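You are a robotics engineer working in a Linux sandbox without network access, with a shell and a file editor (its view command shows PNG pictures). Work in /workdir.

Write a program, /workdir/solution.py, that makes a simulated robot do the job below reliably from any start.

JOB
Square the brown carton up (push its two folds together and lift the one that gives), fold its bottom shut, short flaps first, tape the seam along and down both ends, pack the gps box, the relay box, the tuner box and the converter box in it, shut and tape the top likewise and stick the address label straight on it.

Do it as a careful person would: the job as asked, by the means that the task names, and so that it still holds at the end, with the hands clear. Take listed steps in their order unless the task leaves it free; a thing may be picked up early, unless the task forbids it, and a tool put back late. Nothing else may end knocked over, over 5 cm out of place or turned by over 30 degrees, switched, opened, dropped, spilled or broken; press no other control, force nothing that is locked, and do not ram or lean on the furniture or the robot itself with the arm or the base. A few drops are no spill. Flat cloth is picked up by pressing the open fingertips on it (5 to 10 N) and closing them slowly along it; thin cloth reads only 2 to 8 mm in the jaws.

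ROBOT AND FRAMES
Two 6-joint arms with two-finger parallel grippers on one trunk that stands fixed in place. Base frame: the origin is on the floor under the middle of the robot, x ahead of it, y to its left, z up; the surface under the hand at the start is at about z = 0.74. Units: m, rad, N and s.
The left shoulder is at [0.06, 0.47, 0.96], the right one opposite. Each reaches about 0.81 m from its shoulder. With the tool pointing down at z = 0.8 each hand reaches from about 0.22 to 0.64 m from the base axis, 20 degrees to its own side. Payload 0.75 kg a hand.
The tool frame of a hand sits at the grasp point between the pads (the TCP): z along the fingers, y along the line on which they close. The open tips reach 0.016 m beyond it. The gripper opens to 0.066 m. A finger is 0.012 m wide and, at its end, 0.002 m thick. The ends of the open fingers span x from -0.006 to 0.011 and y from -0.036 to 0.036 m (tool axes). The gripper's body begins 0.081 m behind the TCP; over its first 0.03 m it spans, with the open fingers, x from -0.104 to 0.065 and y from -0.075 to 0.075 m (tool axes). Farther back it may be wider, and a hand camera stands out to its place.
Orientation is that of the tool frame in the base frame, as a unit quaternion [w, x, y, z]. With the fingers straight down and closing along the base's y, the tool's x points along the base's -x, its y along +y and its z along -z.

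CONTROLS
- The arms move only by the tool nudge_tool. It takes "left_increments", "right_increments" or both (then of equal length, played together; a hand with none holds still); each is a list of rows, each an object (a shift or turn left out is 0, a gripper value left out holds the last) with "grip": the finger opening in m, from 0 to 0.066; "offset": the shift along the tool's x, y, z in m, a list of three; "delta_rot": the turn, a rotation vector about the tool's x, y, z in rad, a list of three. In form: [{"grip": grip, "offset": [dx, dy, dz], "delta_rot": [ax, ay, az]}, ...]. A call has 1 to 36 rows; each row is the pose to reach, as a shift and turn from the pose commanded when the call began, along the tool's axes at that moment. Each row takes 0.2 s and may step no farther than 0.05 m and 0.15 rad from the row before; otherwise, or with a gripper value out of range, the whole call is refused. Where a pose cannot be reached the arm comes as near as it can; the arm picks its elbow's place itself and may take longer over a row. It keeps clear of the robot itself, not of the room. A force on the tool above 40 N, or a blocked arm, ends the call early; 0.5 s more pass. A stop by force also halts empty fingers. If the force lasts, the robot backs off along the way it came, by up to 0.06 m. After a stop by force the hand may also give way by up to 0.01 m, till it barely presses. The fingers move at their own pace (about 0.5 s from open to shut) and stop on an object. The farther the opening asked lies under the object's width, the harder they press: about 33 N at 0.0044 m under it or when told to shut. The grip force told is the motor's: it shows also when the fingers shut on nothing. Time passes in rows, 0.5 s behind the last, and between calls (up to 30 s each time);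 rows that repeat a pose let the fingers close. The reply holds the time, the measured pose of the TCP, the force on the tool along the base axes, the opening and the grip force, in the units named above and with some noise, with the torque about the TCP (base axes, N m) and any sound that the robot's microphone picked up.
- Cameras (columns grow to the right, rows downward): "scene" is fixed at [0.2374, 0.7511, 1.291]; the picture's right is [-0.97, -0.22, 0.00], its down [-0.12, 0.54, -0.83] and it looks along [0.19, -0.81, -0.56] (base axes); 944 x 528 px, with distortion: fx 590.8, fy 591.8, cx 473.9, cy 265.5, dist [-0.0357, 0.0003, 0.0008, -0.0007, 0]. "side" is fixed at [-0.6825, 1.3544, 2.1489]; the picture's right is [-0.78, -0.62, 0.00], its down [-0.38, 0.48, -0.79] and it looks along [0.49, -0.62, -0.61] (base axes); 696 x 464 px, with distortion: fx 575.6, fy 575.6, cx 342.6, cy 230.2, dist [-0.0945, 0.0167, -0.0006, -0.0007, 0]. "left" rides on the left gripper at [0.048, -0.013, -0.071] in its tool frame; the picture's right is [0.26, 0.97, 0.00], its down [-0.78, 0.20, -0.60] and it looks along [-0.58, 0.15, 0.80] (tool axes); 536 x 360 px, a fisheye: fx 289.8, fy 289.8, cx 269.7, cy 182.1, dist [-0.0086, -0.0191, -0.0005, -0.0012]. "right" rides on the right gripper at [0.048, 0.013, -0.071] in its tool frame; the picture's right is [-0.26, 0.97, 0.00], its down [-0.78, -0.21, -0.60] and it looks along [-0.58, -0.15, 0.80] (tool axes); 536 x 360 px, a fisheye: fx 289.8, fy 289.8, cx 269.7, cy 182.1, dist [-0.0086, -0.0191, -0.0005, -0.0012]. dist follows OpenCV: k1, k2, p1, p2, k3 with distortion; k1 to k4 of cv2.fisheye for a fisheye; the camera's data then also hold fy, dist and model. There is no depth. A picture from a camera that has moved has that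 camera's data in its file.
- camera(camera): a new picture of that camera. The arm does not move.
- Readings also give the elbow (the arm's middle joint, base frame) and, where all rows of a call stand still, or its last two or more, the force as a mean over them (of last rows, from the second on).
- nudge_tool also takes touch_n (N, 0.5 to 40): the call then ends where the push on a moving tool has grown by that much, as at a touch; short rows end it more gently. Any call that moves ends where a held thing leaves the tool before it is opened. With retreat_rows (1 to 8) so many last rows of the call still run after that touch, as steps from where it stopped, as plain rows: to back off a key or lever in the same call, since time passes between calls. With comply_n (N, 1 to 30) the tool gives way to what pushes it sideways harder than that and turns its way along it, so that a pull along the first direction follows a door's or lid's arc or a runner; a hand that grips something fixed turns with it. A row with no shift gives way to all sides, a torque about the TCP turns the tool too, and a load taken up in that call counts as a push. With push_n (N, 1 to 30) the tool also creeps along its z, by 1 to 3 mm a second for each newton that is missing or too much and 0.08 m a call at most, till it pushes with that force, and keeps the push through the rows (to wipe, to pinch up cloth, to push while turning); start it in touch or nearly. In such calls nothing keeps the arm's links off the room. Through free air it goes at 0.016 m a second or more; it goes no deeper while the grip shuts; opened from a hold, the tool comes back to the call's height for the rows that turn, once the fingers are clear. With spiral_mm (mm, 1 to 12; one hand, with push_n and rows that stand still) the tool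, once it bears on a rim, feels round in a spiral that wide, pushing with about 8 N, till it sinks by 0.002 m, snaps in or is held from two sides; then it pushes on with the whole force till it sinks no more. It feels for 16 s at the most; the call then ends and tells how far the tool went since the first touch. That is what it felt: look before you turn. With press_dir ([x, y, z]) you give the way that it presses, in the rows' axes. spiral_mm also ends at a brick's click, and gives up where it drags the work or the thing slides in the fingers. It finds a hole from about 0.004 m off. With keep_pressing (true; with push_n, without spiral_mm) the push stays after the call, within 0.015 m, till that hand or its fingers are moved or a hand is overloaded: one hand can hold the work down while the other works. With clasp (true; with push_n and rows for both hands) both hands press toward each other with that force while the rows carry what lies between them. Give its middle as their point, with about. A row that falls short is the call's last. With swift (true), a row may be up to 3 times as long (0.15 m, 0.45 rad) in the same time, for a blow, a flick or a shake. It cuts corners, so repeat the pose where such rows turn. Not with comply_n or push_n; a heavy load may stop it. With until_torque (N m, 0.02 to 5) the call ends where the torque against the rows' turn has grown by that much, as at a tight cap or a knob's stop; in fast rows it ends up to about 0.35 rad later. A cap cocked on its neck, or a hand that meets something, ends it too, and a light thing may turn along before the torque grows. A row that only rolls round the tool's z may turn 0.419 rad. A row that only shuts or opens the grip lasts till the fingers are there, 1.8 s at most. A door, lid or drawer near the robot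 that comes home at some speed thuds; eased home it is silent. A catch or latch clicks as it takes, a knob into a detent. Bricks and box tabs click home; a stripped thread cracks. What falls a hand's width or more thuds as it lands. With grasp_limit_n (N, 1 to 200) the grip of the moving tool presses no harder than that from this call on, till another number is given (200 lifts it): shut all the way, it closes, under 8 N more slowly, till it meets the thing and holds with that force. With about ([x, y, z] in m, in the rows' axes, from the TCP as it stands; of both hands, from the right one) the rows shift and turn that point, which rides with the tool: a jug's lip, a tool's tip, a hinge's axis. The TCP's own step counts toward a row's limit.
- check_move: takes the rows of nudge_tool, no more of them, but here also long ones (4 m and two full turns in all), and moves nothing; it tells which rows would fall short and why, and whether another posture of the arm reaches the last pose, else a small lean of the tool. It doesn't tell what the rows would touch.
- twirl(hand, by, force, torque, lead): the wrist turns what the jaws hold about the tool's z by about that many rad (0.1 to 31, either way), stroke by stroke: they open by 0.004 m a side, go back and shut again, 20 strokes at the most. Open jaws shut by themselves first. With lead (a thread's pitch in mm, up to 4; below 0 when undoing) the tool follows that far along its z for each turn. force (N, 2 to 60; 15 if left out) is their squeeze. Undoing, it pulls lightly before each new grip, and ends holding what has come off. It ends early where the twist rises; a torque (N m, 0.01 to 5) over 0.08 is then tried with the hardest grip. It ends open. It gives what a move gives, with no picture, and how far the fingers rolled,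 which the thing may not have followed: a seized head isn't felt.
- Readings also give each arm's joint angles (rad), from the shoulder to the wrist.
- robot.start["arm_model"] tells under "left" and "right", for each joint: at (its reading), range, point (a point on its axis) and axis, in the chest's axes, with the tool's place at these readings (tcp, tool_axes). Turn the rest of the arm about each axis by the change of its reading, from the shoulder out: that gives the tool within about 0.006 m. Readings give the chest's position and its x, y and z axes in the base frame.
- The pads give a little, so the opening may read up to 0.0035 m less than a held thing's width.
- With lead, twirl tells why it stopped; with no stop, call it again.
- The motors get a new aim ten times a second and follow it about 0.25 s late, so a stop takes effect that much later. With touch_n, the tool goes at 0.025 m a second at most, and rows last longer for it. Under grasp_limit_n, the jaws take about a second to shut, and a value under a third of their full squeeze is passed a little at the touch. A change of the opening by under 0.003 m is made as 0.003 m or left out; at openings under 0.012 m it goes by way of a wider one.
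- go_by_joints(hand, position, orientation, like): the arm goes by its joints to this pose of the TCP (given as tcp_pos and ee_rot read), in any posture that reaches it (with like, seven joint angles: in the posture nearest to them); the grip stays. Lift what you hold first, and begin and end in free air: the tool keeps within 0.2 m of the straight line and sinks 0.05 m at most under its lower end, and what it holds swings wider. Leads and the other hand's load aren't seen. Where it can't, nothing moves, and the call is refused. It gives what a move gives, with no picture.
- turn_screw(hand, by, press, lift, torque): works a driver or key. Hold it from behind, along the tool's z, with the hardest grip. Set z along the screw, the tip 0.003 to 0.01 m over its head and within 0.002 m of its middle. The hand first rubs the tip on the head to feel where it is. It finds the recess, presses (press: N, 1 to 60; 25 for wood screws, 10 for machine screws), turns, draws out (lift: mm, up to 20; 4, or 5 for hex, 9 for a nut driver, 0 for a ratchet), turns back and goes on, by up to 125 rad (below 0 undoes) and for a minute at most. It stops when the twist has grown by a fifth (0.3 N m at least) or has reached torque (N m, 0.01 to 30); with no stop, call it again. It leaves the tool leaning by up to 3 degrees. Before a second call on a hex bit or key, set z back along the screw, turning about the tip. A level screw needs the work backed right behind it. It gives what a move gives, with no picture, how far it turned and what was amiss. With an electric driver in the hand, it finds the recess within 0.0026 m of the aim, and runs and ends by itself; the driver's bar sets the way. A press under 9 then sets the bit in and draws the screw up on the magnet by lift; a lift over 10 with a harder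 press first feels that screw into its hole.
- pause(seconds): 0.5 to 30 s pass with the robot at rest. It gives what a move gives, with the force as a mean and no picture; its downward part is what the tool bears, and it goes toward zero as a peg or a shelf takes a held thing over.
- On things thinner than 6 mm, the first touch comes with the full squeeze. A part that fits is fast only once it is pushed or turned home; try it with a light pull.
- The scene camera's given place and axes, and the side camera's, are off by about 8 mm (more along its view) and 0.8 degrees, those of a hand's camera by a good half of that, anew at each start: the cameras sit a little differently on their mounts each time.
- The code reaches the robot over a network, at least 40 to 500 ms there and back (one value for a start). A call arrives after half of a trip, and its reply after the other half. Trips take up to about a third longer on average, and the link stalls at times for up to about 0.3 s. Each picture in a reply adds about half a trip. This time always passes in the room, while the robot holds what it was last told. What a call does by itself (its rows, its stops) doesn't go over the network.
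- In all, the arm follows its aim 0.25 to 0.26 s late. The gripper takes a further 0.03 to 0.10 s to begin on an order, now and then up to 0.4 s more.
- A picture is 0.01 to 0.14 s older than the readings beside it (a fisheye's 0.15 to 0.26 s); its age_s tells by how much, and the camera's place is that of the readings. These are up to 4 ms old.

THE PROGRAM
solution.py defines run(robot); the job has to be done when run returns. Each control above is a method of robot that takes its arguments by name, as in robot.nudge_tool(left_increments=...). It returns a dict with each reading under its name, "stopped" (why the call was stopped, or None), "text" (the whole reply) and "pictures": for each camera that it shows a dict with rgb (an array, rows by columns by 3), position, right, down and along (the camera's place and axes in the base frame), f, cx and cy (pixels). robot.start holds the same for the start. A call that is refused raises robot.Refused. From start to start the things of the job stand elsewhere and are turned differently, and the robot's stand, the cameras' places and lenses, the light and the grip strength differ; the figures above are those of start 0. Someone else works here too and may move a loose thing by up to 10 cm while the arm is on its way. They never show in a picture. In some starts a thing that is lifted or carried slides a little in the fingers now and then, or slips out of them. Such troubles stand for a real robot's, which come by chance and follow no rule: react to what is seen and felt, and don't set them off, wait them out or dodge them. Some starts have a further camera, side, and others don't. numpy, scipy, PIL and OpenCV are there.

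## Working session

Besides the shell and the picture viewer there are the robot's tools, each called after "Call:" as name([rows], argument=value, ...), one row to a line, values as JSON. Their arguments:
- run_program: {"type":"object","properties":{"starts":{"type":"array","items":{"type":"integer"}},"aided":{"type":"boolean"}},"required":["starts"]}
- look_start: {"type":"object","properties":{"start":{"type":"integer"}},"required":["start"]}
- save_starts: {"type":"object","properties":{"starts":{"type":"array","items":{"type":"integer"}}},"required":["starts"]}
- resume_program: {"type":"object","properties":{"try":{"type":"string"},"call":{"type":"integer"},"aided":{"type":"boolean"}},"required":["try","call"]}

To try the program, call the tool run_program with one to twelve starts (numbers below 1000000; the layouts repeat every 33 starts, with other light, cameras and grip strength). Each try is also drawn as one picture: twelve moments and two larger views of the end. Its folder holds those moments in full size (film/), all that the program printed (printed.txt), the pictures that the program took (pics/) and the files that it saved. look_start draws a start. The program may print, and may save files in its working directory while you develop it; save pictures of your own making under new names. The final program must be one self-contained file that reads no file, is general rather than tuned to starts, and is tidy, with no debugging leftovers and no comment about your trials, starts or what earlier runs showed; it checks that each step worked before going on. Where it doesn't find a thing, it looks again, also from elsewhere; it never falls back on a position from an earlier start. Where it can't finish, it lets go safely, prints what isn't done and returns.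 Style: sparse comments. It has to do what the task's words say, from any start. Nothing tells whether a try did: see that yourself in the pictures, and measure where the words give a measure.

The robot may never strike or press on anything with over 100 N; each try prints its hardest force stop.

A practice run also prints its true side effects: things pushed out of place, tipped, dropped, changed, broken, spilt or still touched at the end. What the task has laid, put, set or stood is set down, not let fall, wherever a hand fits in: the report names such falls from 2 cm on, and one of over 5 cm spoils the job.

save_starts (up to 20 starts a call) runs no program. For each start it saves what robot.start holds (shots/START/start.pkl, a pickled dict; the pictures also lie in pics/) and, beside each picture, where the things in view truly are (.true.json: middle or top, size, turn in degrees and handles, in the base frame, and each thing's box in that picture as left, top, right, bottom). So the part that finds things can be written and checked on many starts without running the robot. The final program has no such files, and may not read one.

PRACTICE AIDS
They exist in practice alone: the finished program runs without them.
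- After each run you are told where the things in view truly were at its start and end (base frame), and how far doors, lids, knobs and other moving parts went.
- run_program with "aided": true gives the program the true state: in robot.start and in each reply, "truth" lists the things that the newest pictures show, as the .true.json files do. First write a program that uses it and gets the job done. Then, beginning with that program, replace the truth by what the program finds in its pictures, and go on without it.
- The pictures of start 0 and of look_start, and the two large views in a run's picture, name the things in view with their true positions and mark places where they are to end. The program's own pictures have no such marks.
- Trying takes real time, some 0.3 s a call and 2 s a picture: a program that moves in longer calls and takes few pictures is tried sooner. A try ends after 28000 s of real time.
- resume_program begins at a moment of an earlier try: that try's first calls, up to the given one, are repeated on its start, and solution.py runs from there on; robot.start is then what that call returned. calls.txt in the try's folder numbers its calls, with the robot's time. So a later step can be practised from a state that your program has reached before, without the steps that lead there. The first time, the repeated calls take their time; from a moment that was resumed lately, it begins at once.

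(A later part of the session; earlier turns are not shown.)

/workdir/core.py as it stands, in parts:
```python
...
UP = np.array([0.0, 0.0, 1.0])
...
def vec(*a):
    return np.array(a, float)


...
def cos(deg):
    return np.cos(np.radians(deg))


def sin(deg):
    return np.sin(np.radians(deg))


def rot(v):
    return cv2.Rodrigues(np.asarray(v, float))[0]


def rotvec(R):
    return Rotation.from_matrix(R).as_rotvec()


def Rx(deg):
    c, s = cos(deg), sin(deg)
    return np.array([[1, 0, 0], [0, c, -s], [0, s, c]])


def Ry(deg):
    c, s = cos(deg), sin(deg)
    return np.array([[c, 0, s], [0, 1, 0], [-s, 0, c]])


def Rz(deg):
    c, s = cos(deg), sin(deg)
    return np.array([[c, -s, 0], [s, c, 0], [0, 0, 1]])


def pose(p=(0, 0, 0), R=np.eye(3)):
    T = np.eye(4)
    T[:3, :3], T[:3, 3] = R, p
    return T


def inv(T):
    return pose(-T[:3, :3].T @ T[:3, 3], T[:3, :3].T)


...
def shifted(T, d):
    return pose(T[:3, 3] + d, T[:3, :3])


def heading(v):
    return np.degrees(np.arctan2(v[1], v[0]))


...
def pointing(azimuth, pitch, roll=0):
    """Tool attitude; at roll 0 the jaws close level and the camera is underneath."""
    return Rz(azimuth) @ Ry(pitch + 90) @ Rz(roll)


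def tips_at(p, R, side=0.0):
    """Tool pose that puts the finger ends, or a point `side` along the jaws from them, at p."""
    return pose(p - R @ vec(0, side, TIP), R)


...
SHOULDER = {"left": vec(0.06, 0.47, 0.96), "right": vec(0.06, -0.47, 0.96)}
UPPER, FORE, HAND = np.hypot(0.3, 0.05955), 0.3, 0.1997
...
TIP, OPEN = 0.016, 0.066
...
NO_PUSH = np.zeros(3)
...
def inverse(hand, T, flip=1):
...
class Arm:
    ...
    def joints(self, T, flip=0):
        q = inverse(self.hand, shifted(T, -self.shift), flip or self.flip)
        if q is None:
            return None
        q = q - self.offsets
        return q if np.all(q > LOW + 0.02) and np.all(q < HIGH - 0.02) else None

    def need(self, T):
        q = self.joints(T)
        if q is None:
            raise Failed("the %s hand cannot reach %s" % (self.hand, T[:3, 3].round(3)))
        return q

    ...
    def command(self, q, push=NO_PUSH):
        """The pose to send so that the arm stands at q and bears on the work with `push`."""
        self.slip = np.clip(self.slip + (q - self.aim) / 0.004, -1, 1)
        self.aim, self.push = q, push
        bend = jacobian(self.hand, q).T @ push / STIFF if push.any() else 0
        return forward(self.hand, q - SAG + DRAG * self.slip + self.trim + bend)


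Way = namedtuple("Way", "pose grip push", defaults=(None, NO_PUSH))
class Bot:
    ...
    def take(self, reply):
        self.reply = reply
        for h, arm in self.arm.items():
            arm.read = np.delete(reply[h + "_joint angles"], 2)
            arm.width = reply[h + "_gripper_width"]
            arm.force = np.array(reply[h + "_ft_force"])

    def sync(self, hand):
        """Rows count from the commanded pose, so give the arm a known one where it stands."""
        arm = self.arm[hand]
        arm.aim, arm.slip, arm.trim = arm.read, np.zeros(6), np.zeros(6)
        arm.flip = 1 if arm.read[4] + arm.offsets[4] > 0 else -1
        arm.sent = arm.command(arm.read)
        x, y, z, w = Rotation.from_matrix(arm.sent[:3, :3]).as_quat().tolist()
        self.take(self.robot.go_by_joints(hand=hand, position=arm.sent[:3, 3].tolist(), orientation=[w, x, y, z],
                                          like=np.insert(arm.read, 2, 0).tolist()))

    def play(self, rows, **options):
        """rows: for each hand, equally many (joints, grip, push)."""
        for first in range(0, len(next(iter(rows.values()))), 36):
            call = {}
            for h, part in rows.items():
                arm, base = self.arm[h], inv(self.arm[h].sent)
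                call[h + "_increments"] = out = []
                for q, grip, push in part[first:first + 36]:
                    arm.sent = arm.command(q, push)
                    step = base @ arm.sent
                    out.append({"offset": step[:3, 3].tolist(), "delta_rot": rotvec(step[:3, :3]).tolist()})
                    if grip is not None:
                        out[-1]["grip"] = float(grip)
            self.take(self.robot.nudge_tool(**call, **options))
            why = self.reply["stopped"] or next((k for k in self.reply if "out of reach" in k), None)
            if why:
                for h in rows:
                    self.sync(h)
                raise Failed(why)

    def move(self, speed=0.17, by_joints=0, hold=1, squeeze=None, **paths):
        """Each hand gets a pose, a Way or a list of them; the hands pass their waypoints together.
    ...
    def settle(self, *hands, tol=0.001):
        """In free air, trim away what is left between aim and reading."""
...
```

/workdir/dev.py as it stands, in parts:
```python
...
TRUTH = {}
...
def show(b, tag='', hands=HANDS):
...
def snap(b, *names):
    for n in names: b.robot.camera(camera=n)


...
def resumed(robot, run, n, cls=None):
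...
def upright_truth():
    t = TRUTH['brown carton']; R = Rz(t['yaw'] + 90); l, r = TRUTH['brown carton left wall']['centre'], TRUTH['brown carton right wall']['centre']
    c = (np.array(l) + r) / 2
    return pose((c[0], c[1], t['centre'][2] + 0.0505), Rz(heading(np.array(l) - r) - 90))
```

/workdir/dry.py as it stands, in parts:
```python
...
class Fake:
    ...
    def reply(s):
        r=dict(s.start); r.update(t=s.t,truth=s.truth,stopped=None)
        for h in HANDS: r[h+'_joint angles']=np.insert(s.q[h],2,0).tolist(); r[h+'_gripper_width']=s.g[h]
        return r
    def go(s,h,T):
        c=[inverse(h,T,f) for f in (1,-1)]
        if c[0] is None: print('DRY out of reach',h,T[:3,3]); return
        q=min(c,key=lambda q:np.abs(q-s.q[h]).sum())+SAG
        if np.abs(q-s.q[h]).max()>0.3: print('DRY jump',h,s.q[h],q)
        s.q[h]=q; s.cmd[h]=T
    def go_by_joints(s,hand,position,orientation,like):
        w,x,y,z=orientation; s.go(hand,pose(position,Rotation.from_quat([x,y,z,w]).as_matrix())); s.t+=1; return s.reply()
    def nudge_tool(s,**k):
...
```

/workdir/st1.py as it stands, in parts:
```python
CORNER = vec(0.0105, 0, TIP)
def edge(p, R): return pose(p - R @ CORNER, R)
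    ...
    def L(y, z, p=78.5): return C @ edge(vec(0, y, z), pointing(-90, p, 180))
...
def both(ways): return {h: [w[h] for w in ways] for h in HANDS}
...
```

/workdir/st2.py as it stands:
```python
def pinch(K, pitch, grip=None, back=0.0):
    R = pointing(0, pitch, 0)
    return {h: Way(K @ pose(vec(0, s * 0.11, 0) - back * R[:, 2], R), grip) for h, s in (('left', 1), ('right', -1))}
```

```bash
cd /workdir; awk '/^def run/,0' runs/020_start0/solution.py | cut -c1-220; cat runs/020_start0/printed.txt | cut -c1-200 | tail -20; python3 - <<'EOF'
import cv2,glob,numpy as np
fs=['runs/019_start0/pics/020_left.png','runs/019_start0/pics/023_left.png','runs/020_start0/pics/038_left.png','runs/020_start0/pics/031_left.png']
fs=sorted(glob.glob('runs/019_start0/pics/*.png'))+sorted(glob.glob('runs/020_start0/pics/*t.png'))+sorted(glob.glob('runs/022_start0/pics/*t.png'))
print(fs)
ims=[cv2.resize(cv2.imread(f),(536,360)) for f in fs][:9]
while len(ims)%3: ims.append(ims[0]*0)
cv2.imwrite('v/a.png',np.vstack([np.hstack(ims[i:i+3]) for i in range(0,len(ims),3)]))
EOF
```

```text
def run(robot):
    b=resume(robot,'019')
    b.cam('left')
    b.move(left=tip((0.42,-0.01,0.80),tool(-90,50),0.066))
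    g=Gun(b,gunR(23,0))
    b.move(left=tip((0.42,-0.01,0.745),tool(-90,50)),right=g.at((0.52,-0.16,0.80),gunR(0,40))); b.cam('left'); g.update()
    b.move(right=g.at((0.52,-0.16,0.775),gunR(0,40))); g.update()
    for i in range(4):
        b.move(step=0.004,right=b.rel('right',(0,0,-0.006))); g.update()
    b.cam('left','right')
    for i in range(4):
        b.move(step=0.005,right=b.rel('right',(-0.03,0,0))); g.update(); b.carton()
        print([t['name'] for t in b.last['truth'] if 'carton' not in t['name']])
    b.cam('left','right','scene')
    b.save()
  r t 32.8 p [ 0.381  -0.1562  0.895 ] err [1.2 0.4 2.7] rerr [-0.4 -1.8  0.6] F [-1.2, -0.4, 4.0] w 0.0218
     > roller [ 0.5306 -0.161   0.7639] az -0.7 el 37.9 lean 0.0 in tool [-0.1812 -0.003   0.0821] T [-0.13, -0.35, -0.04]
  r t 34.1 p [ 0.3802 -0.1553  0.89  ] err [0.4 1.3 3.7] rerr [-0.6 -3.   1.2] F [-2.3, -1.1, 5.3] w 0.0218
     > roller [ 0.5352 -0.16    0.7641] az -0.7 el 35.7 lean 0.0 in tool [-0.1825  0.0002  0.0813] T [-0.05, -0.63, -0.04]
  r t 36.9 p [ 0.3528 -0.1561  0.8903] err [3.  0.5 4. ] rerr [-0.2 -2.9  0.6] F [4.0, 1.5, -1.9] w 0.0218
     > roller [ 0.5104 -0.163   0.7659] az -1.3 el 35.2 lean -0.0 in tool [-0.1841  0.0033  0.0803] T [-0.12, -0.47, 0.06]
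     > ktf=0.6 kw=178.0 lw=2.0 [([0.412, -0.022, 0.742], -90.0, 0)]
['gps box', 'relay box', 'tuner box', 'converter box', 'address label', 'red tape gun']
  r t 39.1 p [ 0.3235 -0.1547  0.8902] err [3.7 1.9 3.9] rerr [-0.2 -2.9  0.5] F [4.0, 1.7, -2.2] w 0.0218
     > roller [ 0.4814 -0.1629  0.7659] az -1.9 el 35.2 lean -0.0 in tool [-0.1847  0.0038  0.0794] T [-0.11, -0.46, 0.05]
     > kw=178.0 lw=2.0 [([0.412, -0.022, 0.742], -90.0, 0)]
['gps box', 'relay box', 'tuner box', 'converter box', 'address label', 'red tape gun']
  r t 41.2 p [ 0.2935 -0.1549  0.8902] err [3.7 1.7 3.9] rerr [-0.2 -2.9  0.6] F [3.3, 2.1, -3.8] w 0.0218
     > roller [ 0.4524 -0.163   0.7659] az -2.0 el 35.2 lean 0.0 in tool [-0.1855  0.0042  0.0796] T [-0.1, -0.37, 0.05]
     > kw=178.0 lw=2.0 [([0.412, -0.022, 0.742], -90.0, 0)]
['gps box', 'relay box', 'tuner box', 'converter box', 'address label', 'red tape gun']
  r t 43.4 p [ 0.2632 -0.1544  0.891 ] err [3.4 2.2 4.7] rerr [-0.2 -2.7  0.5] F [2.6, 1.7, -2.7] w 0.0218
     > roller [ 0.4222 -0.162   0.7651] az -2.0 el 35.7 lean 0.0 in tool [-0.1861  0.004   0.0809] T [-0.12, -0.37, 0.05]
     > kw=178.0 lw=2.0 [([0.413, -0.022, 0.742], -90.0, 0)]
['gps box', 'relay box', 'tuner box', 'converter box', 'address label', 'red tape gun']
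['runs/019_start0/pics/000_left.png', 'runs/019_start0/pics/000_right.png', 'runs/019_start0/pics/000_scene.png', 'runs/019_start0/pics/000_side.png', 'runs/019_start0/pics/005_right.png', 'runs/019_start0/pics/007_right.png', 'runs/019_start0/pics/014_right.png', 'runs/019_start0/pics/015_left.png', 'runs/019_start0/pics/016_scene.png', 'runs/019_start0/pics/018_right.png', 'runs/019_start0/pics/019_left.png', 'runs/019_start0/pics/021_scene.png', 'runs/020_start0/pics/020_left.png', 'runs/020_start0/pics/023_left.png', 'runs/020_start0/pics/031_left.png', 'runs/020_start0/pics/032_right.png', 'runs/020_start0/pics/038_left.png', 'runs/020_start0/pics/039_right.png', 'runs/022_start0/pics/040_left.png', 'runs/022_start0/pics/044_left.png', 'runs/022_start0/pics/046_left.png', 'runs/022_start0/pics/053_left.png', 'runs/022_start0/pics/056_left.png']
```

View /workdir/v/a.png

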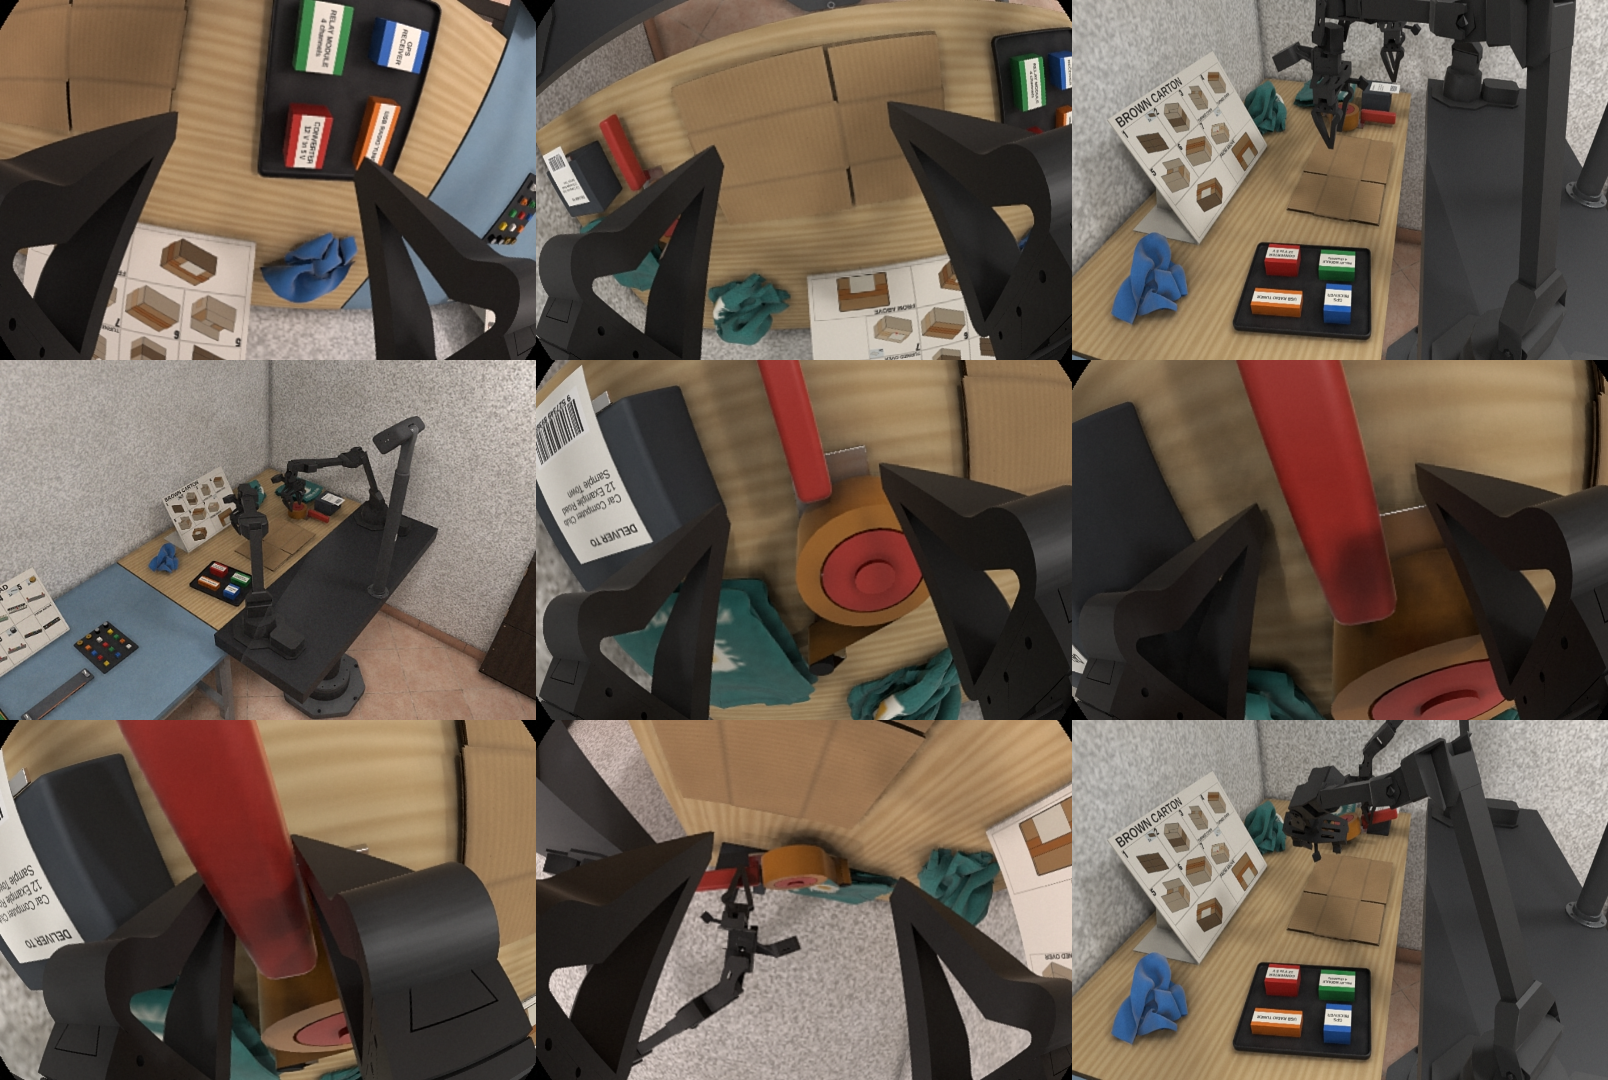

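```bash
cd /workdir; awk '/^def run/,0' runs/019_start0/solution.py | cut -c1-220; grep -v "^  [lr] " runs/019_start0/printed.txt | cut -c1-200 | tail -12; python3 - <<'EOF'
import cv2,glob,numpy as np
fs=['runs/020_start0/pics/031_left.png','runs/022_start0/pics/046_left.png','runs/022_start0/pics/053_left.png','runs/022_start0/pics/056_left.png']
ims=[cv2.resize(cv2.imread(f),None,fx=1.3,fy=1.3) for f in fs]
cv2.imwrite('v/a.png',np.vstack([np.hstack(ims[i:i+2]) for i in range(0,len(ims),2)]))
EOF
```

```text
def run(robot):
    b=Bot(robot)
    b.move(right=(A(0.385,-0.395,0.86),DOWN,0.06),left=(A(0.45,0.02,0.93),tool(-90,45),0.066))
    b.cam('right'); b.move(step=0.015,right=(A(0.385,-0.395,0.764),DOWN)); b.cam('right'); gun(b)
    b.move(right=b.rel('right',(0,0,0),g=0),hold=4); print(b.last['right_gripper_force']); gun(b)
    for i in range(3):
        b.move(step=0.008,right=b.rel('right',(0,0,0.02)),hold=3); gun(b); print(b.last['right_wrist_torque'])
    b.cam('right','left','scene')
    b.move(right=(A(0.385,-0.30,0.95),Rx(90)@DOWN),hold=3); gun(b); print(b.last['right_wrist_torque'])
    b.cam('right','left','scene')
    b.save()
     > {'name': 'red tape gun', 'centre': [0.438, -0.378, 0.769], 'size': [0.307, 0.125, 0.058], 'yaw': 0.0, 'tilt': 0, 'foot_top_z': [0.74, 0.798], 'handles': [[0.344, -0.395, 0.769]]}
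32.7
     > {'name': 'red tape gun', 'centre': [0.437, -0.379, 0.769], 'size': [0.307, 0.125, 0.058], 'yaw': 1.0, 'tilt': 0, 'foot_top_z': [0.74, 0.798], 'handles': [[0.344, -0.398, 0.769]]}
     > {'name': 'red tape gun', 'centre': [0.433, -0.38, 0.781], 'size': [0.307, 0.125, 0.058], 'yaw': 1.0, 'tilt': 5, 'foot_top_z': [0.739, 0.823], 'handles': [[0.34, -0.399, 0.789]]}
[-0.07, 0.11, -0.01]
     > {'name': 'red tape gun', 'centre': [0.435, -0.38, 0.795], 'size': [0.307, 0.125, 0.058], 'yaw': 1.0, 'tilt': 10, 'foot_top_z': [0.739, 0.851], 'handles': [[0.344, -0.398, 0.812]]}
[-0.08, 0.15, -0.01]
     > {'name': 'red tape gun', 'centre': [0.435, -0.38, 0.81], 'size': [0.307, 0.125, 0.058], 'yaw': 1.0, 'tilt': 17, 'foot_top_z': [0.738, 0.881], 'handles': [[0.345, -0.398, 0.836]]}
[-0.07, 0.16, 0.03]
     > {'name': 'red tape gun', 'centre': [0.448, -0.289, 0.978], 'size': [0.307, 0.125, 0.058], 'yaw': 23.0, 'tilt': 92, 'foot_top_z': [0.911, 1.045], 'handles': [[0.362, -0.324, 0.959]]}
[-0.18, 0.32, -0.05]
```

View /workdir/v/a.png

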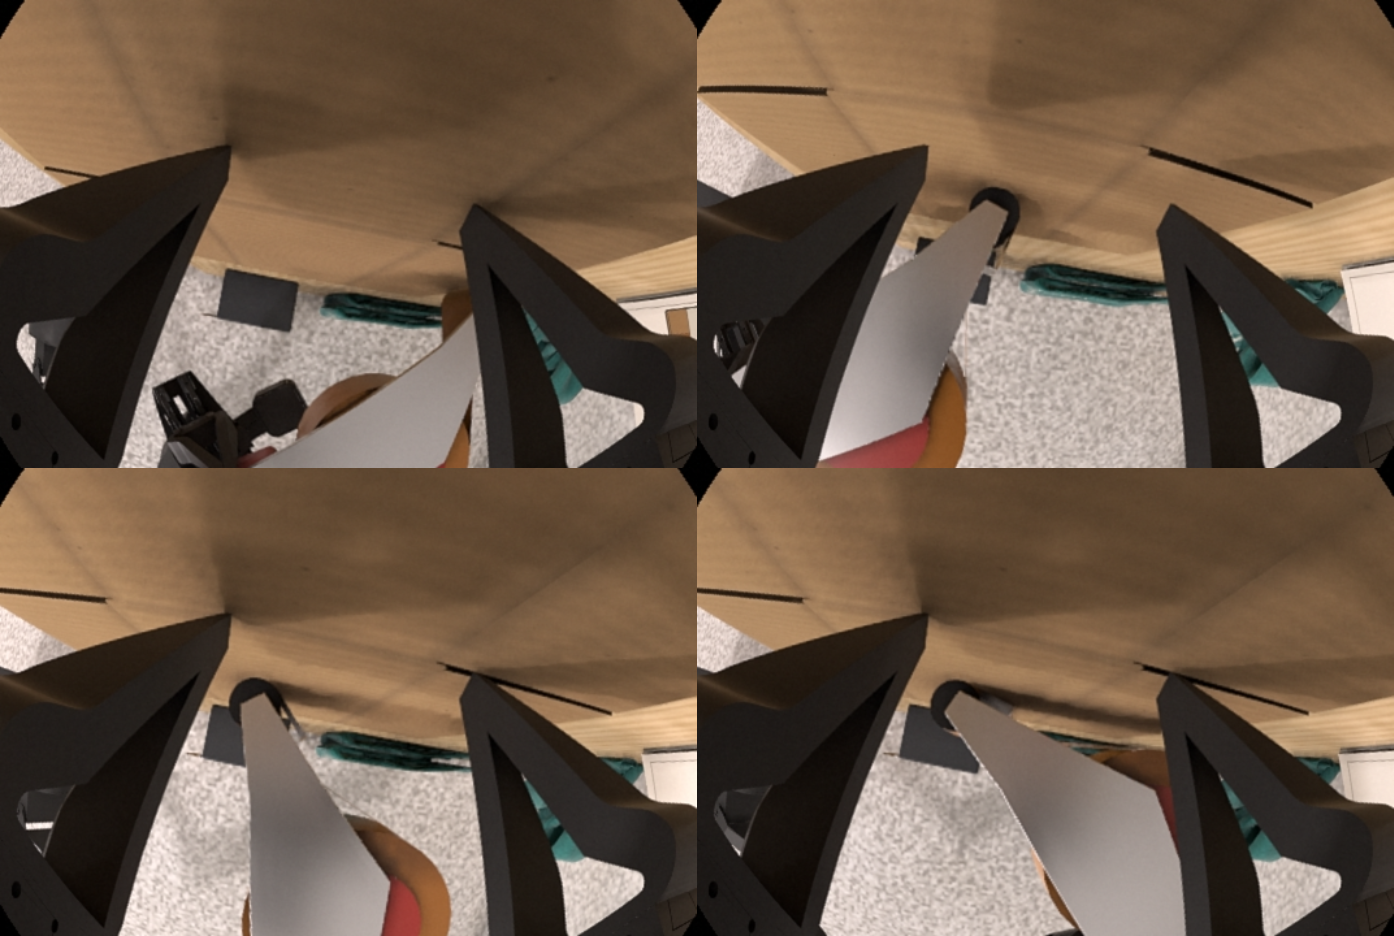

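```bash
cd /workdir; cat > /tmp/t.py <<'EOF'
exec(open('/workdir/core.py').read())
np.set_printoptions(precision=2,suppress=True,linewidth=200)
def gunR(az,el,up=90): return Rz(az)@Ry(el)@Rx(up)
def q(h,T,f):
    r=inverse(h,T,f); w=norm(T[:3,3]-HAND*T[:3,2]-SHOULDER[h])
    return ('%.3f '%w)+(str(np.degrees(r).round().astype(int)) if r is not None else '-')
for roll in (0,180):
  H=pose((-0.194,0.033,-0.005),pointing(0,90,roll))
  print('roll',roll)
  for el,up in((0,0),(15,30),(30,60),(45,80),(80,90)):
    T=pose((0.57,-0.355,0.769),gunR(0,el,up))@H; print(' up',el,up,T[:3,3],q('right',T,1),q('right',T,-1))
  for psi,c in((10,(0.41,-0.05)),(30,(0.42,-0.05)),(45,(0.42,-0.05))):
    B=pose((*c,0.92),Rz(psi))
    for y,z,el in((-0.125,-0.055,108),(-0.11,0.013,90),(0,0.013,75),(0.11,0.013,75),(0.125,-0.055,65)):
        T=B@pose((0,y,z),gunR(-90,el))@H; print(' psi',psi,y,el,T[:3,3],q('right',T,1),q('right',T,-1))
EOF
python3 /tmp/t.py
```

```text
roll 0
 up 0 0 [ 0.38 -0.32  0.76] 0.349 [ 25  24 121   0  35  25] 0.349 [  25   24  121  180  -35 -155]
 up 15 30 [ 0.39 -0.32  0.83] 0.375 [  7  22 115  37  60 -13] 0.375 [   7   22  115 -143  -60  167]
 up 30 60 [ 0.42 -0.33  0.89] 0.407 [ -5  29 107  57  85 -16] 0.407 [  -5   29  107 -123  -85  164]
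 up 45 80 [ 0.46 -0.34  0.93] 0.426 [-10  35 102  73  96  -3] 0.426 [ -10   35  102 -107  -96  177]
 up 80 90 [ 0.57 -0.35  0.97] 0.515 [-9 47 75 85 98 48] 0.515 [  -9   47   75  -95  -98 -132]
 psi 10 -0.125 108 [ 0.45 -0.26  1.04] 0.273 [  41    0  138 -140   55   -8] 0.273 [ 41   0 138  40 -55 172]
 psi 10 -0.11 90 [ 0.44 -0.19  1.13] 0.349 [  53   -4  121 -116   50  -53] 0.349 [ 53  -4 121  64 -50 127]
 psi 10 0 75 [ 0.41 -0.03  1.13] 0.465 [  69   18   91 -101   61  -83] 0.465 [ 69  18  91  79 -61  97]
 psi 10 0.11 75 [0.39 0.08 1.13] 0.557 [ 75  38  58 -93  65 -99] 0.557 [ 75  38  58  87 -65  81]
 psi 10 0.125 65 [0.38 0.13 1.05] 0.583 [  77   54   43  -93   67 -108] 0.583 [ 77  54  43  87 -67  72]
 psi 30 -0.125 108 [ 0.53 -0.23  1.04] 0.338 [ 24  10 123 172  44  24] 0.338 [  24   10  123   -8  -44 -156]
 psi 30 -0.11 90 [ 0.5  -0.17  1.13] 0.369 [  37    0  116 -164   27  -14] 0.369 [ 37   0 116  16 -27 166]
 psi 30 0 75 [ 0.42 -0.03  1.13] 0.420 [  62   10  103 -122   38  -66] 0.420 [ 62  10 103  58 -38 114]
 psi 30 0.11 75 [0.36 0.06 1.13] 0.483 [  74   22   86 -107   46  -81] 0.483 [ 74  22  86  73 -46  99]
 psi 30 0.125 65 [0.34 0.11 1.05] 0.496 [  78   33   81 -111   52  -84] 0.496 [ 78  33  81  69 -52  96]
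 psi 45 -0.125 108 [ 0.58 -0.2   1.04] 0.405 [ 19  20 107 141  44  48] 0.405 [  19   20  107  -39  -44 -132]
 psi 45 -0.11 90 [ 0.52 -0.15  1.13] 0.407 [ 29   7 107 145  29  31] 0.407 [  29    7  107  -35  -29 -149]
 psi 45 0 75 [ 0.41 -0.03  1.13] 0.399 [  55    6  109 -158   26  -35] 0.399 [ 55   6 109  22 -26 145]
 psi 45 0.11 75 [0.33 0.04 1.13] 0.430 [  71   11  101 -128   33  -62] 0.430 [ 71  11 101  52 -33 118]
 psi 45 0.125 65 [0.3  0.08 1.05] 0.430 [  77   22  101 -131   44  -64] 0.430 [ 77  22 101  49 -44 116]
roll 180
 up 0 0 [ 0.38 -0.32  0.76] 0.349 [  25   24  121    0   35 -155] 0.349 [ 25  24 121 180 -35  25]
 up 15 30 [ 0.39 -0.32  0.83] 0.375 [  7  22 115  37  60 167] 0.375 [   7   22  115 -143  -60  -13]
 up 30 60 [ 0.42 -0.33  0.89] 0.407 [ -5  29 107  57  85 164] 0.407 [  -5   29  107 -123  -85  -16]
 up 45 80 [ 0.46 -0.34  0.93] 0.426 [-10  35 102  73  96 177] 0.426 [ -10   35  102 -107  -96   -3]
 up 80 90 [ 0.57 -0.35  0.97] 0.515 [  -9   47   75   85   98 -132] 0.515 [ -9  47  75 -95 -98  48]
 psi 10 -0.125 108 [ 0.45 -0.26  1.04] 0.273 [  41    0  138 -140   55  172] 0.273 [ 41   0 138  40 -55  -8]
 psi 10 -0.11 90 [ 0.44 -0.19  1.13] 0.349 [  53   -4  121 -116   50  127] 0.349 [ 53  -4 121  64 -50 -53]
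 psi 10 0 75 [ 0.41 -0.03  1.13] 0.465 [  69   18   91 -101   61   97] 0.465 [ 69  18  91  79 -61 -83]
 psi 10 0.11 75 [0.39 0.08 1.13] 0.557 [ 75  38  58 -93  65  81] 0.557 [ 75  38  58  87 -65 -99]
 psi 10 0.125 65 [0.38 0.13 1.05] 0.583 [ 77  54  43 -93  67  72] 0.583 [  77   54   43   87  -67 -108]
 psi 30 -0.125 108 [ 0.53 -0.23  1.04] 0.338 [  24   10  123  172   44 -156] 0.338 [ 24  10 123  -8 -44  24]
 psi 30 -0.11 90 [ 0.5  -0.17  1.13] 0.369 [  37    0  116 -164   27  166] 0.369 [ 37   0 116  16 -27 -14]
 psi 30 0 75 [ 0.42 -0.03  1.13] 0.420 [  62   10  103 -122   38  114] 0.420 [ 62  10 103  58 -38 -66]
 psi 30 0.11 75 [0.36 0.06 1.13] 0.483 [  74   22   86 -107   46   99] 0.483 [ 74  22  86  73 -46 -81]
 psi 30 0.125 65 [0.34 0.11 1.05] 0.496 [  78   33   81 -111   52   96] 0.496 [ 78  33  81  69 -52 -84]
 psi 45 -0.125 108 [ 0.58 -0.2   1.04] 0.405 [  19   20  107  141   44 -132] 0.405 [ 19  20 107 -39 -44  48]
 psi 45 -0.11 90 [ 0.52 -0.15  1.13] 0.407 [  29    7  107  145   29 -149] 0.407 [ 29   7 107 -35 -29  31]
 psi 45 0 75 [ 0.41 -0.03  1.13] 0.399 [  55    6  109 -158   26  145] 0.399 [ 55   6 109  22 -26 -35]
 psi 45 0.11 75 [0.33 0.04 1.13] 0.430 [  71   11  101 -128   33  118] 0.430 [ 71  11 101  52 -33 -62]
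 psi 45 0.125 65 [0.3  0.08 1.05] 0.430 [  77   22  101 -131   44  116] 0.430 [ 77  22 101  49 -44 -64]
```

```bash
cd /workdir; cat >> dev.py <<'EOF'
def gun_truth(R0):
    from scipy.optimize import least_squares
    GC, GH = vec(-0.141, 0.05, 0), vec(-0.235, 0.033, 0)
    t = TRUTH['red tape gun']; c = vec(*t['centre']); d = c - vec(*t['handles'][0])
    def f(x):
        R = rot(x) @ R0; y = np.radians(t['yaw'])
        return np.r_[(R @ (GC - GH) - d) / 0.096, np.arccos(np.clip(R[2, 2], -1, 1)) - np.radians(t['tilt']), 0.3 * (R[1, 0] * np.cos(y) - R[0, 0] * np.sin(y)) * np.hypot(R[0, 0], R[1, 0]), 0.01 * x]
    R = rot(least_squares(f, np.zeros(3) + 0.01).x) @ R0
    return pose(c - R @ GC, R)
def gun_show(b, H, B=np.eye(4)):
    if not any(t['name'] == 'red tape gun' for t in b.robot.fresh): print('   gun unseen'); return H
    G = gun_truth((b.right.at @ inv(H))[:3, :3]); D = inv(b.right.at @ inv(H)) @ G; L = inv(B) @ G
    print('   roller', (L[:3, 3] * 1000).round(), 'el %.0f' % np.degrees(np.arctan2(-L[2, 0], L[2, 1])), 'off', (D[:3, 3] * 1000).round(), np.degrees(rotvec(D[:3, :3])).round(), 'w%.1f' % (b.right.width * 1000), b.reply['right_wrist_torque'])
    return inv(G) @ b.right.at
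EOF
cat > st3.py <<'EOF'
def shorts(B, a, r=0.042, f=0):
    out = {}
    for h, s in (('left', 1), ('right', -1)):
        p = vec(0, s * (0.11 - r * sin(a) + 0.002 * cos(a)), -0.0035 + r * cos(a) + 0.002 * sin(a))
        out[h] = Way(B @ edge(p, pointing(-90 * s, 50, 0)), 0, B[:3, :3] @ vec(0, -s * cos(a), -sin(a)) * f)
    return out
def longs(B, a, r=0.055, f=0):
    out = {}
    for h, s in (('left', 1), ('right', -1)):
        p = vec(s * (0.075 - r * sin(a) + 0.008 * cos(a)), s * 0.03, r * cos(a) + 0.004 * sin(a))
        out[h] = Way(B @ tips_at(p, pointing(-90 * s, 42, 0)), 0, -UP * f)
    return out
def holdway(B, y, z, f=0, pitch=50):
    return Way(B @ edge(vec(0, y, z), pointing(-90, pitch, 0)), OPEN, -UP * f)
def fold(b, B):
    b.move(**{h: shifted(b.arm[h].goal, B[:3, 1] * 0.06 * s + UP * 0.02) for h, s in (('left', 1), ('right', -1))})
    b.move(by_joints=1, **shorts(B, -35, 0.075))
    b.move(speed=0.12, hold=5, **both([shorts(B, a, 0.05 if a < 80 else 0.042, 3 * (a > 120)) for a in range(-15, 136, 15)])); show(b, 'shorts in')
    b.move(**both([shorts(B, 100), shorts(B, 50), shorts(B, 10, 0.11)])); show(b, 'shorts off')
    b.move(**both([longs(B, 0, 0.11), longs(B, -15, 0.1), longs(B, -20, 0.06)])); show(b, 'beside')
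    b.move(speed=0.1, hold=3, **both([longs(B, a, 0.055, 2 * (a > 80)) for a in range(0, 91, 15)])); show(b, 'longs in')
    b.move(left=[longs(B, 45, 0.1)['left'], holdway(B, 0.02, 0.08)], right=[longs(B, 45, 0.1)['right'], shifted(longs(B, 45, 0.1)['right'].pose, vec(0, -0.1, 0.02))]); show(b, 'longs off')
    b.move(speed=0.06, left=[holdway(B, 0.02, 0.004), holdway(B, 0.02, 0.002, 5)]); show(b, 'held')
def gunR(az, el, up=90): return Rz(az) @ Ry(el) @ Rx(up)
GRASP = pose((-0.2, 0.033, -0.005), pointing(0, 90, 180))
def fetch(b):
    G0 = gun_truth(np.eye(3)); az = heading(G0[:3, 0]); p = G0[:3, 3]
    def rolled(t):
        R = gunR(az - 25 * t * t, 55 * t ** 0.8, 8 + 82 * t); c = abs(R[2, 2])
        return pose((p[0], p[1], 0.74 + 0.029 * c + 0.0125 * np.sqrt(1 - c * c)), R) @ GRASP
    T = G0 @ GRASP; T[:3, :3] = rolled(0)[:3, :3]
    b.move(right=Way(pose((0.4, -0.3, 1.0), pointing(25, 40, 180)), 0.055), by_joints=1)
    b.move(right=T @ pose((0, 0, -0.09)), by_joints=-1); b.settle('right'); show(b, 'over gun')
    b.move(speed=0.08, right=T); show(b, 'at gun')
    b.move(hold=5, squeeze=200, right=Way(T, 0)); show(b, 'gripped'); gun_show(b, GRASP)
    b.move(speed=0.1, right=[rolled(t) for t in (0.05, 0.15, 0.3, 0.45)]); gun_show(b, GRASP)
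    b.move(speed=0.1, right=[rolled(t) for t in (0.6, 0.75, 0.9, 1)]); gun_show(b, GRASP)
    b.move(right=pose((p[0] - 0.08, p[1], 0.86), gunR(-50, 90)) @ GRASP); show(b, 'gun up'); b.H = gun_show(b, GRASP)
EOF
cat > e7.py <<'EOF'
@safe
def run(robot):
    b = resumed(robot, '047', 44)
    B = upright_truth(); fold(b, B); snap(b, 'scene')
    fetch(b); snap(b, 'scene', 'left')
EOF
./mk st1.py st2.py st3.py e7.py; python3 dry.py 047 44 | cut -c1-100
```

```text
shorts in [47 t10] l0,-8,12 F0,0,0 r-1,8,12 F0,0,0 | lw=90 rw=90 [0.334, -0.04, 0.866] y-80.0 t90
shorts off [48 t13] l-1,-2,-7 F0,0,0 r0,1,-6 F0,0,0 | lw=90 rw=90 [0.334, -0.04, 0.866] y-80.0 t90
beside [49 t15] l2,-1,9 F0,0,0 r1,1,7 F0,0,0 | lw=90 rw=90 [0.334, -0.04, 0.866] y-80.0 t90
longs in [50 t17] l3,-3,12 F0,0,0 r-1,0,6 F0,0,0 | lw=90 rw=90 [0.334, -0.04, 0.866] y-80.0 t90
longs off [51 t20] l0,1,3 F0,0,0 r3,1,-1 F0,0,0 | lw=90 rw=90 [0.334, -0.04, 0.866] y-80.0 t90
held [52 t22] l4,-4,18 F0,0,0 r3,1,-1 F0,0,0 | lw=90 rw=90 [0.334, -0.04, 0.866] y-80.0 t90
['362,run', '497,run', '486,fetch', '252,move', '262,leg', '170,need'] <run_path>.Failed: the right 
```

```bash
cd /workdir; python3 - <<'EOF'
s=open('core.py').read()
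old=s[s.index("    def sync(self, hand):"):s.index("    def play(")]
new='''    def sync(self, hand):
        """Rows count from the commanded pose, so give the arm a known one where it stands."""
        self.jump(hand, self.arm[hand].read)

    def jump(self, hand, q):
        arm = self.arm[hand]
        arm.aim, arm.slip, arm.trim = arm.read, np.zeros(6), np.zeros(6)
        arm.flip = 1 if q[4] + arm.offsets[4] > 0 else -1
        arm.sent = arm.command(q)
        x, y, z, w = Rotation.from_matrix(arm.sent[:3, :3]).as_quat().tolist()
        self.take(self.robot.go_by_joints(hand=hand, position=arm.sent[:3, 3].tolist(), orientation=[w, x, y, z],
                                          like=np.insert(q, 2, 0).tolist()))

'''
s=s.replace(old,new)
s=s.replace("def need(self, T):\n        q = self.joints(T)","def need(self, T, flip=0):\n        q = self.joints(T, flip)")
open('core.py','w').write(s)
s=open('st3.py').read()
s=s.replace("""    b.move(right=Way(pose((0.4, -0.3, 1.0), pointing(25, 40, 180)), 0.055), by_joints=1)
    b.move(right=T @ pose((0, 0, -0.09)), by_joints=-1); b.settle('right'); show(b, 'over gun')
""","""    b.move(right=Way(pose((0.4, -0.34, 0.98), pointing(25, 60, 0)), 0.055), by_joints=1)
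    b.jump('right', b.right.need(T @ pose((0, 0, -0.19)), -1)); show(b, 'jumped')
    b.move(right=T @ pose((0, 0, -0.06))); b.settle('right'); show(b, 'over gun')
""")
open('st3.py','w').write(s)
s=open('dry.py').read()
s=s.replace("w,x,y,z=orientation; s.go(","w,x,y,z=orientation; s.q[hand]=np.delete(like,2); s.go(")
open('dry.py','w').write(s)
EOF
./mk st1.py st2.py st3.py e7.py; python3 dry.py 047 44 | cut -c1-150 | tail -12
```

```text
longs in [50 t17] l3,-3,12 F0,0,0 r-1,0,6 F0,0,0 | lw=90 rw=90 [0.334, -0.04, 0.866] y-80.0 t90
longs off [51 t20] l0,1,3 F0,0,0 r3,1,-1 F0,0,0 | lw=90 rw=90 [0.334, -0.04, 0.866] y-80.0 t90
held [52 t22] l4,-4,18 F0,0,0 r3,1,-1 F0,0,0 | lw=90 rw=90 [0.334, -0.04, 0.866] y-80.0 t90
jumped [55 t27] l4,-4,18 F0,0,0 r-2,1,1 F0,0,0 | lw=90 rw=90 [0.334, -0.04, 0.866] y-80.0 t90
over gun [58 t31] l4,-4,18 F0,0,0 r0,0,0 F0,0,0 | lw=90 rw=90 [0.334, -0.04, 0.866] y-80.0 t90
at gun [59 t33] l4,-4,18 F0,0,0 r-1,0,0 F0,0,0 | lw=90 rw=90 [0.334, -0.04, 0.866] y-80.0 t90
gripped [60 t35] l4,-4,18 F0,0,0 r-1,0,0 F0,0,0 | lw=90 rw=90 [0.334, -0.04, 0.866] y-80.0 t90
   roller [ 570. -361.  769.] el 4 off [-1.  0.  4.] [-8.  0. -0.] w0.0 [-0.04, 0.01, -0.03]
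   roller [ 570. -361.  769.] el 20 off [-3. -3. -4.] [-45. -25.  16.] w0.0 [-0.04, 0.01, -0.03]
   roller [ 570. -361.  769.] el 13 off [-11.   7.   0.] [-93. -25.  62.] w0.0 [-0.04, 0.01, -0.03]
gun up [63 t43] l4,-4,18 F0,0,0 r-1,2,-13 F0,0,0 | lw=90 rw=90 [0.334, -0.04, 0.866] y-80.0 t90
   roller [ 570. -361.  769.] el 16 off [106.  43. -55.] [-104.  -39.  101.] w0.0 [-0.04, 0.01, -0.03]
```

Call:
resume_program(try="047_start34", call=44, aided=true)

```text
start 34: the program ran to its end; ended at 100 s after 8 calls; force stops 0; side effects: pc carton back bottom is still touched; pc carton front bottom is still touched; picture: runs/049_start34/film.png
truly, at the start (base frame, m): brown carton middle [0.462, 0.041, 0.742], turned -86.0 degrees; gps box middle [0.508, 0.296, 0.76], turned 106.0 degrees; brown carton inside top [0.418, 0.038, 0.818], turned -86.0 degrees; relay box middle [0.475, 0.381, 0.757], turned 106.0 degrees; tuner box middle [0.39, 0.26, 0.756], turned 106.0 degrees; converter box middle [0.358, 0.347, 0.762], turned 106.0 degrees; address label middle [0.334, -0.519, 0.815], turned -104.0 degrees; brown carton back bottom flap middle [0.385, -0.115, 0.751], turned to 0.0 degrees (shut 90.0, open 0.0); brown carton front bottom flap middle [0.373, 0.034, 0.742], turned to 0.0 degrees (shut 90.0, open 0.0); brown carton left bottom flap middle [0.375, 0.07, 0.748], turned to 0.0 degrees (shut 90.0, open 0.0); brown carton right bottom flap middle [0.392, -0.15, 0.744], turned to -0.0 degrees (shut 90.0, open 0.0); black order tray middle [0.43, 0.321, 0.747], turned 106.0 degrees; brown carton back wall middle [0.474, -0.108, 0.751], turned to 178.0 degrees (shut 90.0, open 0.0); brown carton left wall middle [0.459, 0.076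, 0.748], turned to 2.0 degrees (shut 90.0, open 0.0); brown carton left top flap middle [0.544, 0.083, 0.748], turned to 0.0 degrees (shut 90.0, open 0.0); brown carton back top flap middle [0.562, -0.101, 0.751], turned to 0.0 degrees (shut 90.0, open 0.0)
truly, at the end (base frame, m): brown carton middle [0.374, -0.04, 0.867], turned -54.0 degrees; gps box middle [0.508, 0.296, 0.76], turned 106.0 degrees; brown carton inside top [0.437, 0.005, 0.911], turned -54.0 degrees; relay box middle [0.475, 0.381, 0.757], turned 106.0 degrees; tuner box middle [0.39, 0.26, 0.756], turned 106.0 degrees; converter box middle [0.358, 0.347, 0.762], turned 106.0 degrees; address label middle [0.334, -0.519, 0.815], turned -104.0 degrees; brown carton front bottom flap middle [0.378, -0.037, 0.955], turned to 6.9 degrees (shut 90.0, open 0.0); brown carton back bottom flap middle [0.497, 0.047, 0.955], turned to 4.4 degrees (shut 90.0, open 0.0); brown carton back wall middle [0.499, 0.049, 0.866], turned to 90.4 degrees (shut 90.0, open 0.0); brown carton right bottom flap middle [0.482, -0.057, 0.926], turned to 69.7 degrees (shut 90.0, open 0.0); brown carton left bottom flap middle [0.393, 0.066, 0.926], turned to 70.2 degrees (shut 90.0, open 0.0); brown carton right wall middle [0.502, -0.086, 0.866], turned to 89.6 degrees (shut 90.0, open 0.0); brown carton left wall middle [0.371, 0.095, 0.866], turned to 89.6 degrees (shut 90.0, open 0.0); brown carton front top flap middle [0.373, -0.041, 0.778], turned to -0.7 degrees (shut 90.0, open 0.0); brown carton back top flap middle [0.494, 0.045, 0.777], turned to 8.6 degrees (shut 90.0, open 0.0)
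truly, parts that move: brown carton back bottom flap turns from 90 (shut) to 0 (open) degrees: 0 at the start, 0 to 6.3 on the way, 4.4 at the end; brown carton front bottom flap turns from 90 (shut) to 0 (open) degrees: 0 at the start, 0 to 7.8 on the way, 6.9 at the end; brown carton left bottom flap turns from 90 (shut) to 0 (open) degrees: 0 at the start, 0 to 129.6 on the way, 70.2 at the end; brown carton right bottom flap turns from 90 (shut) to 0 (open) degrees: -0 at the start, -0 to 129.2 on the way, 69.7 at the end; brown carton back wall turns from 90 (shut) to 0 (open) degrees: 178 at the start, 90.1 to 178 on the way, 90.4 at the end; brown carton left wall turns from 90 (shut) to 0 (open) degrees: 2 at the start, 2 to 89.9 on the way, 89.6 at the end; brown carton left top flap turns from 90 (shut) to 0 (open) degrees: 0 at the start, 0 to 0 on the way, 0 at the end; brown carton back top flap turns from 90 (shut) to 0 (open) degrees: 0 at the start, 0 to 9.1 on the way, 8.6 at the end
shorts in [47 t92] l2,3,-2 F1,-3,9 r2,-3,0 F2,5,8 | lbf=130 lw=89 rbf=129 rw=89 [0.331, -0.039, 0.866] y-79.0 t90
shorts off [48 t94] l0,-1,2 F1,-1,-2 r0,0,6 F0,0,-2 | lbf=70 lw=89 rbf=70 rw=89 [0.332, -0.038, 0.866] y-79.0 t90
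beside [49 t96] l1,-1,2 F1,0,1 r0,0,1 F0,0,2 | ftf=2 lbf=70 lw=89 rbf=70 rw=89 [0.332, -0.038, 0.866] y-79.0 t90
EXTRA {'stopped in row 9 (left hand)': 'the arm was blocked (hand on something outside); the commanded pose is now the measured one'}
['365,run', '500,run', '478,fold', '261,move', '243,play'] <run_path>.Failed: stopped in row 9 (left hand): the arm was blocked (hand on something outside); the commanded pose is now the measured one
```

```bash
cd /workdir
python3 - <<'EOF'
s=open('st3.py').read()
s='''def finger(B, p, R, side=0.0, grip=0, push=NO_PUSH):
    return Way(B @ pose(vec(*p) - R @ (CORNER + vec(0, side, 0)), R), grip, B[:3, :3] @ push)
def holdway(B, y, z, f=0, pitch=40, x=0):
    return finger(B, (x, y, z), pointing(-90, pitch), 0, OPEN, -UP * f)
def fold(b, B):
    def shorts(a, r=0.05, f=0, x=0.05):
        y, z = 0.11 - r * sin(a) + 0.002 * cos(a), -0.0035 + r * cos(a) + 0.002 * sin(a)
        return dict(left=finger(B, (-0.033, y, z), pointing(-90, 18), push=-UP * f),
                    right=finger(B, (x, -y, max(z, -0.01)), pointing(90, 30, -34), 0.034, OPEN))
    b.move(**{h: shifted(b.arm[h].goal, B[:3, 1] * 0.06 * s + UP * 0.02) for h, s in (('left', 1), ('right', -1))})
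    b.move(by_joints=1, **shorts(-45, 0.075)); show(b, 'by')
    b.move(speed=0.12, **both([shorts(a) for a in range(-30, 106, 15)] + [shorts(108, f=8)])); show(b, 'shorts in')
    b.move(speed=0.06, right=shorts(108, x=0.01)['right']); show(b, 'half')
    b.move(speed=0.06, right=shorts(108, x=-0.022)['right']); show(b, 'swept'); snap(b, 'scene')
    R = pointing(90, 30)
    b.move(speed=0.06, right=[finger(B, (0.034, -0.05, 0.004), R, -0.034, OPEN), finger(B, (0.036, -0.06, 0.003), R, 0, 0, -UP * 5)]); show(b, 'far down')
    b.move(left=[shorts(90, 0.03)['left'], holdway(B, 0.14, 0.04, 0, 30, -0.04), holdway(B, 0.14, 0.05, 0, 35, -0.07)]); show(b, 'left out')
    b.move(speed=0.1, left=[holdway(B, 0.06, 0.045, 0, 35, -0.07)] + [holdway(B, 0.06, 0.045 * cos(a) + 0.004, 0, 35, -0.045 + 0.045 * sin(a)) for a in range(0, 91, 15)]
           + [holdway(B, 0.06, 0.003, 5, 35)]); show(b, 'held')
    b.move(right=[finger(B, (0.036, -0.07, 0.03), R), finger(B, (0.036, -0.16, 0.06), R)]); show(b, 'right off')
'''+s[s.index('def gunR'):]
open('st3.py','w').write(s)
EOF
./mk st1.py st2.py st3.py e7.py; python3 dry.py 047 44 | cut -c1-100 | grep -v "lw=\|roller"
```

```text
(no output)
```

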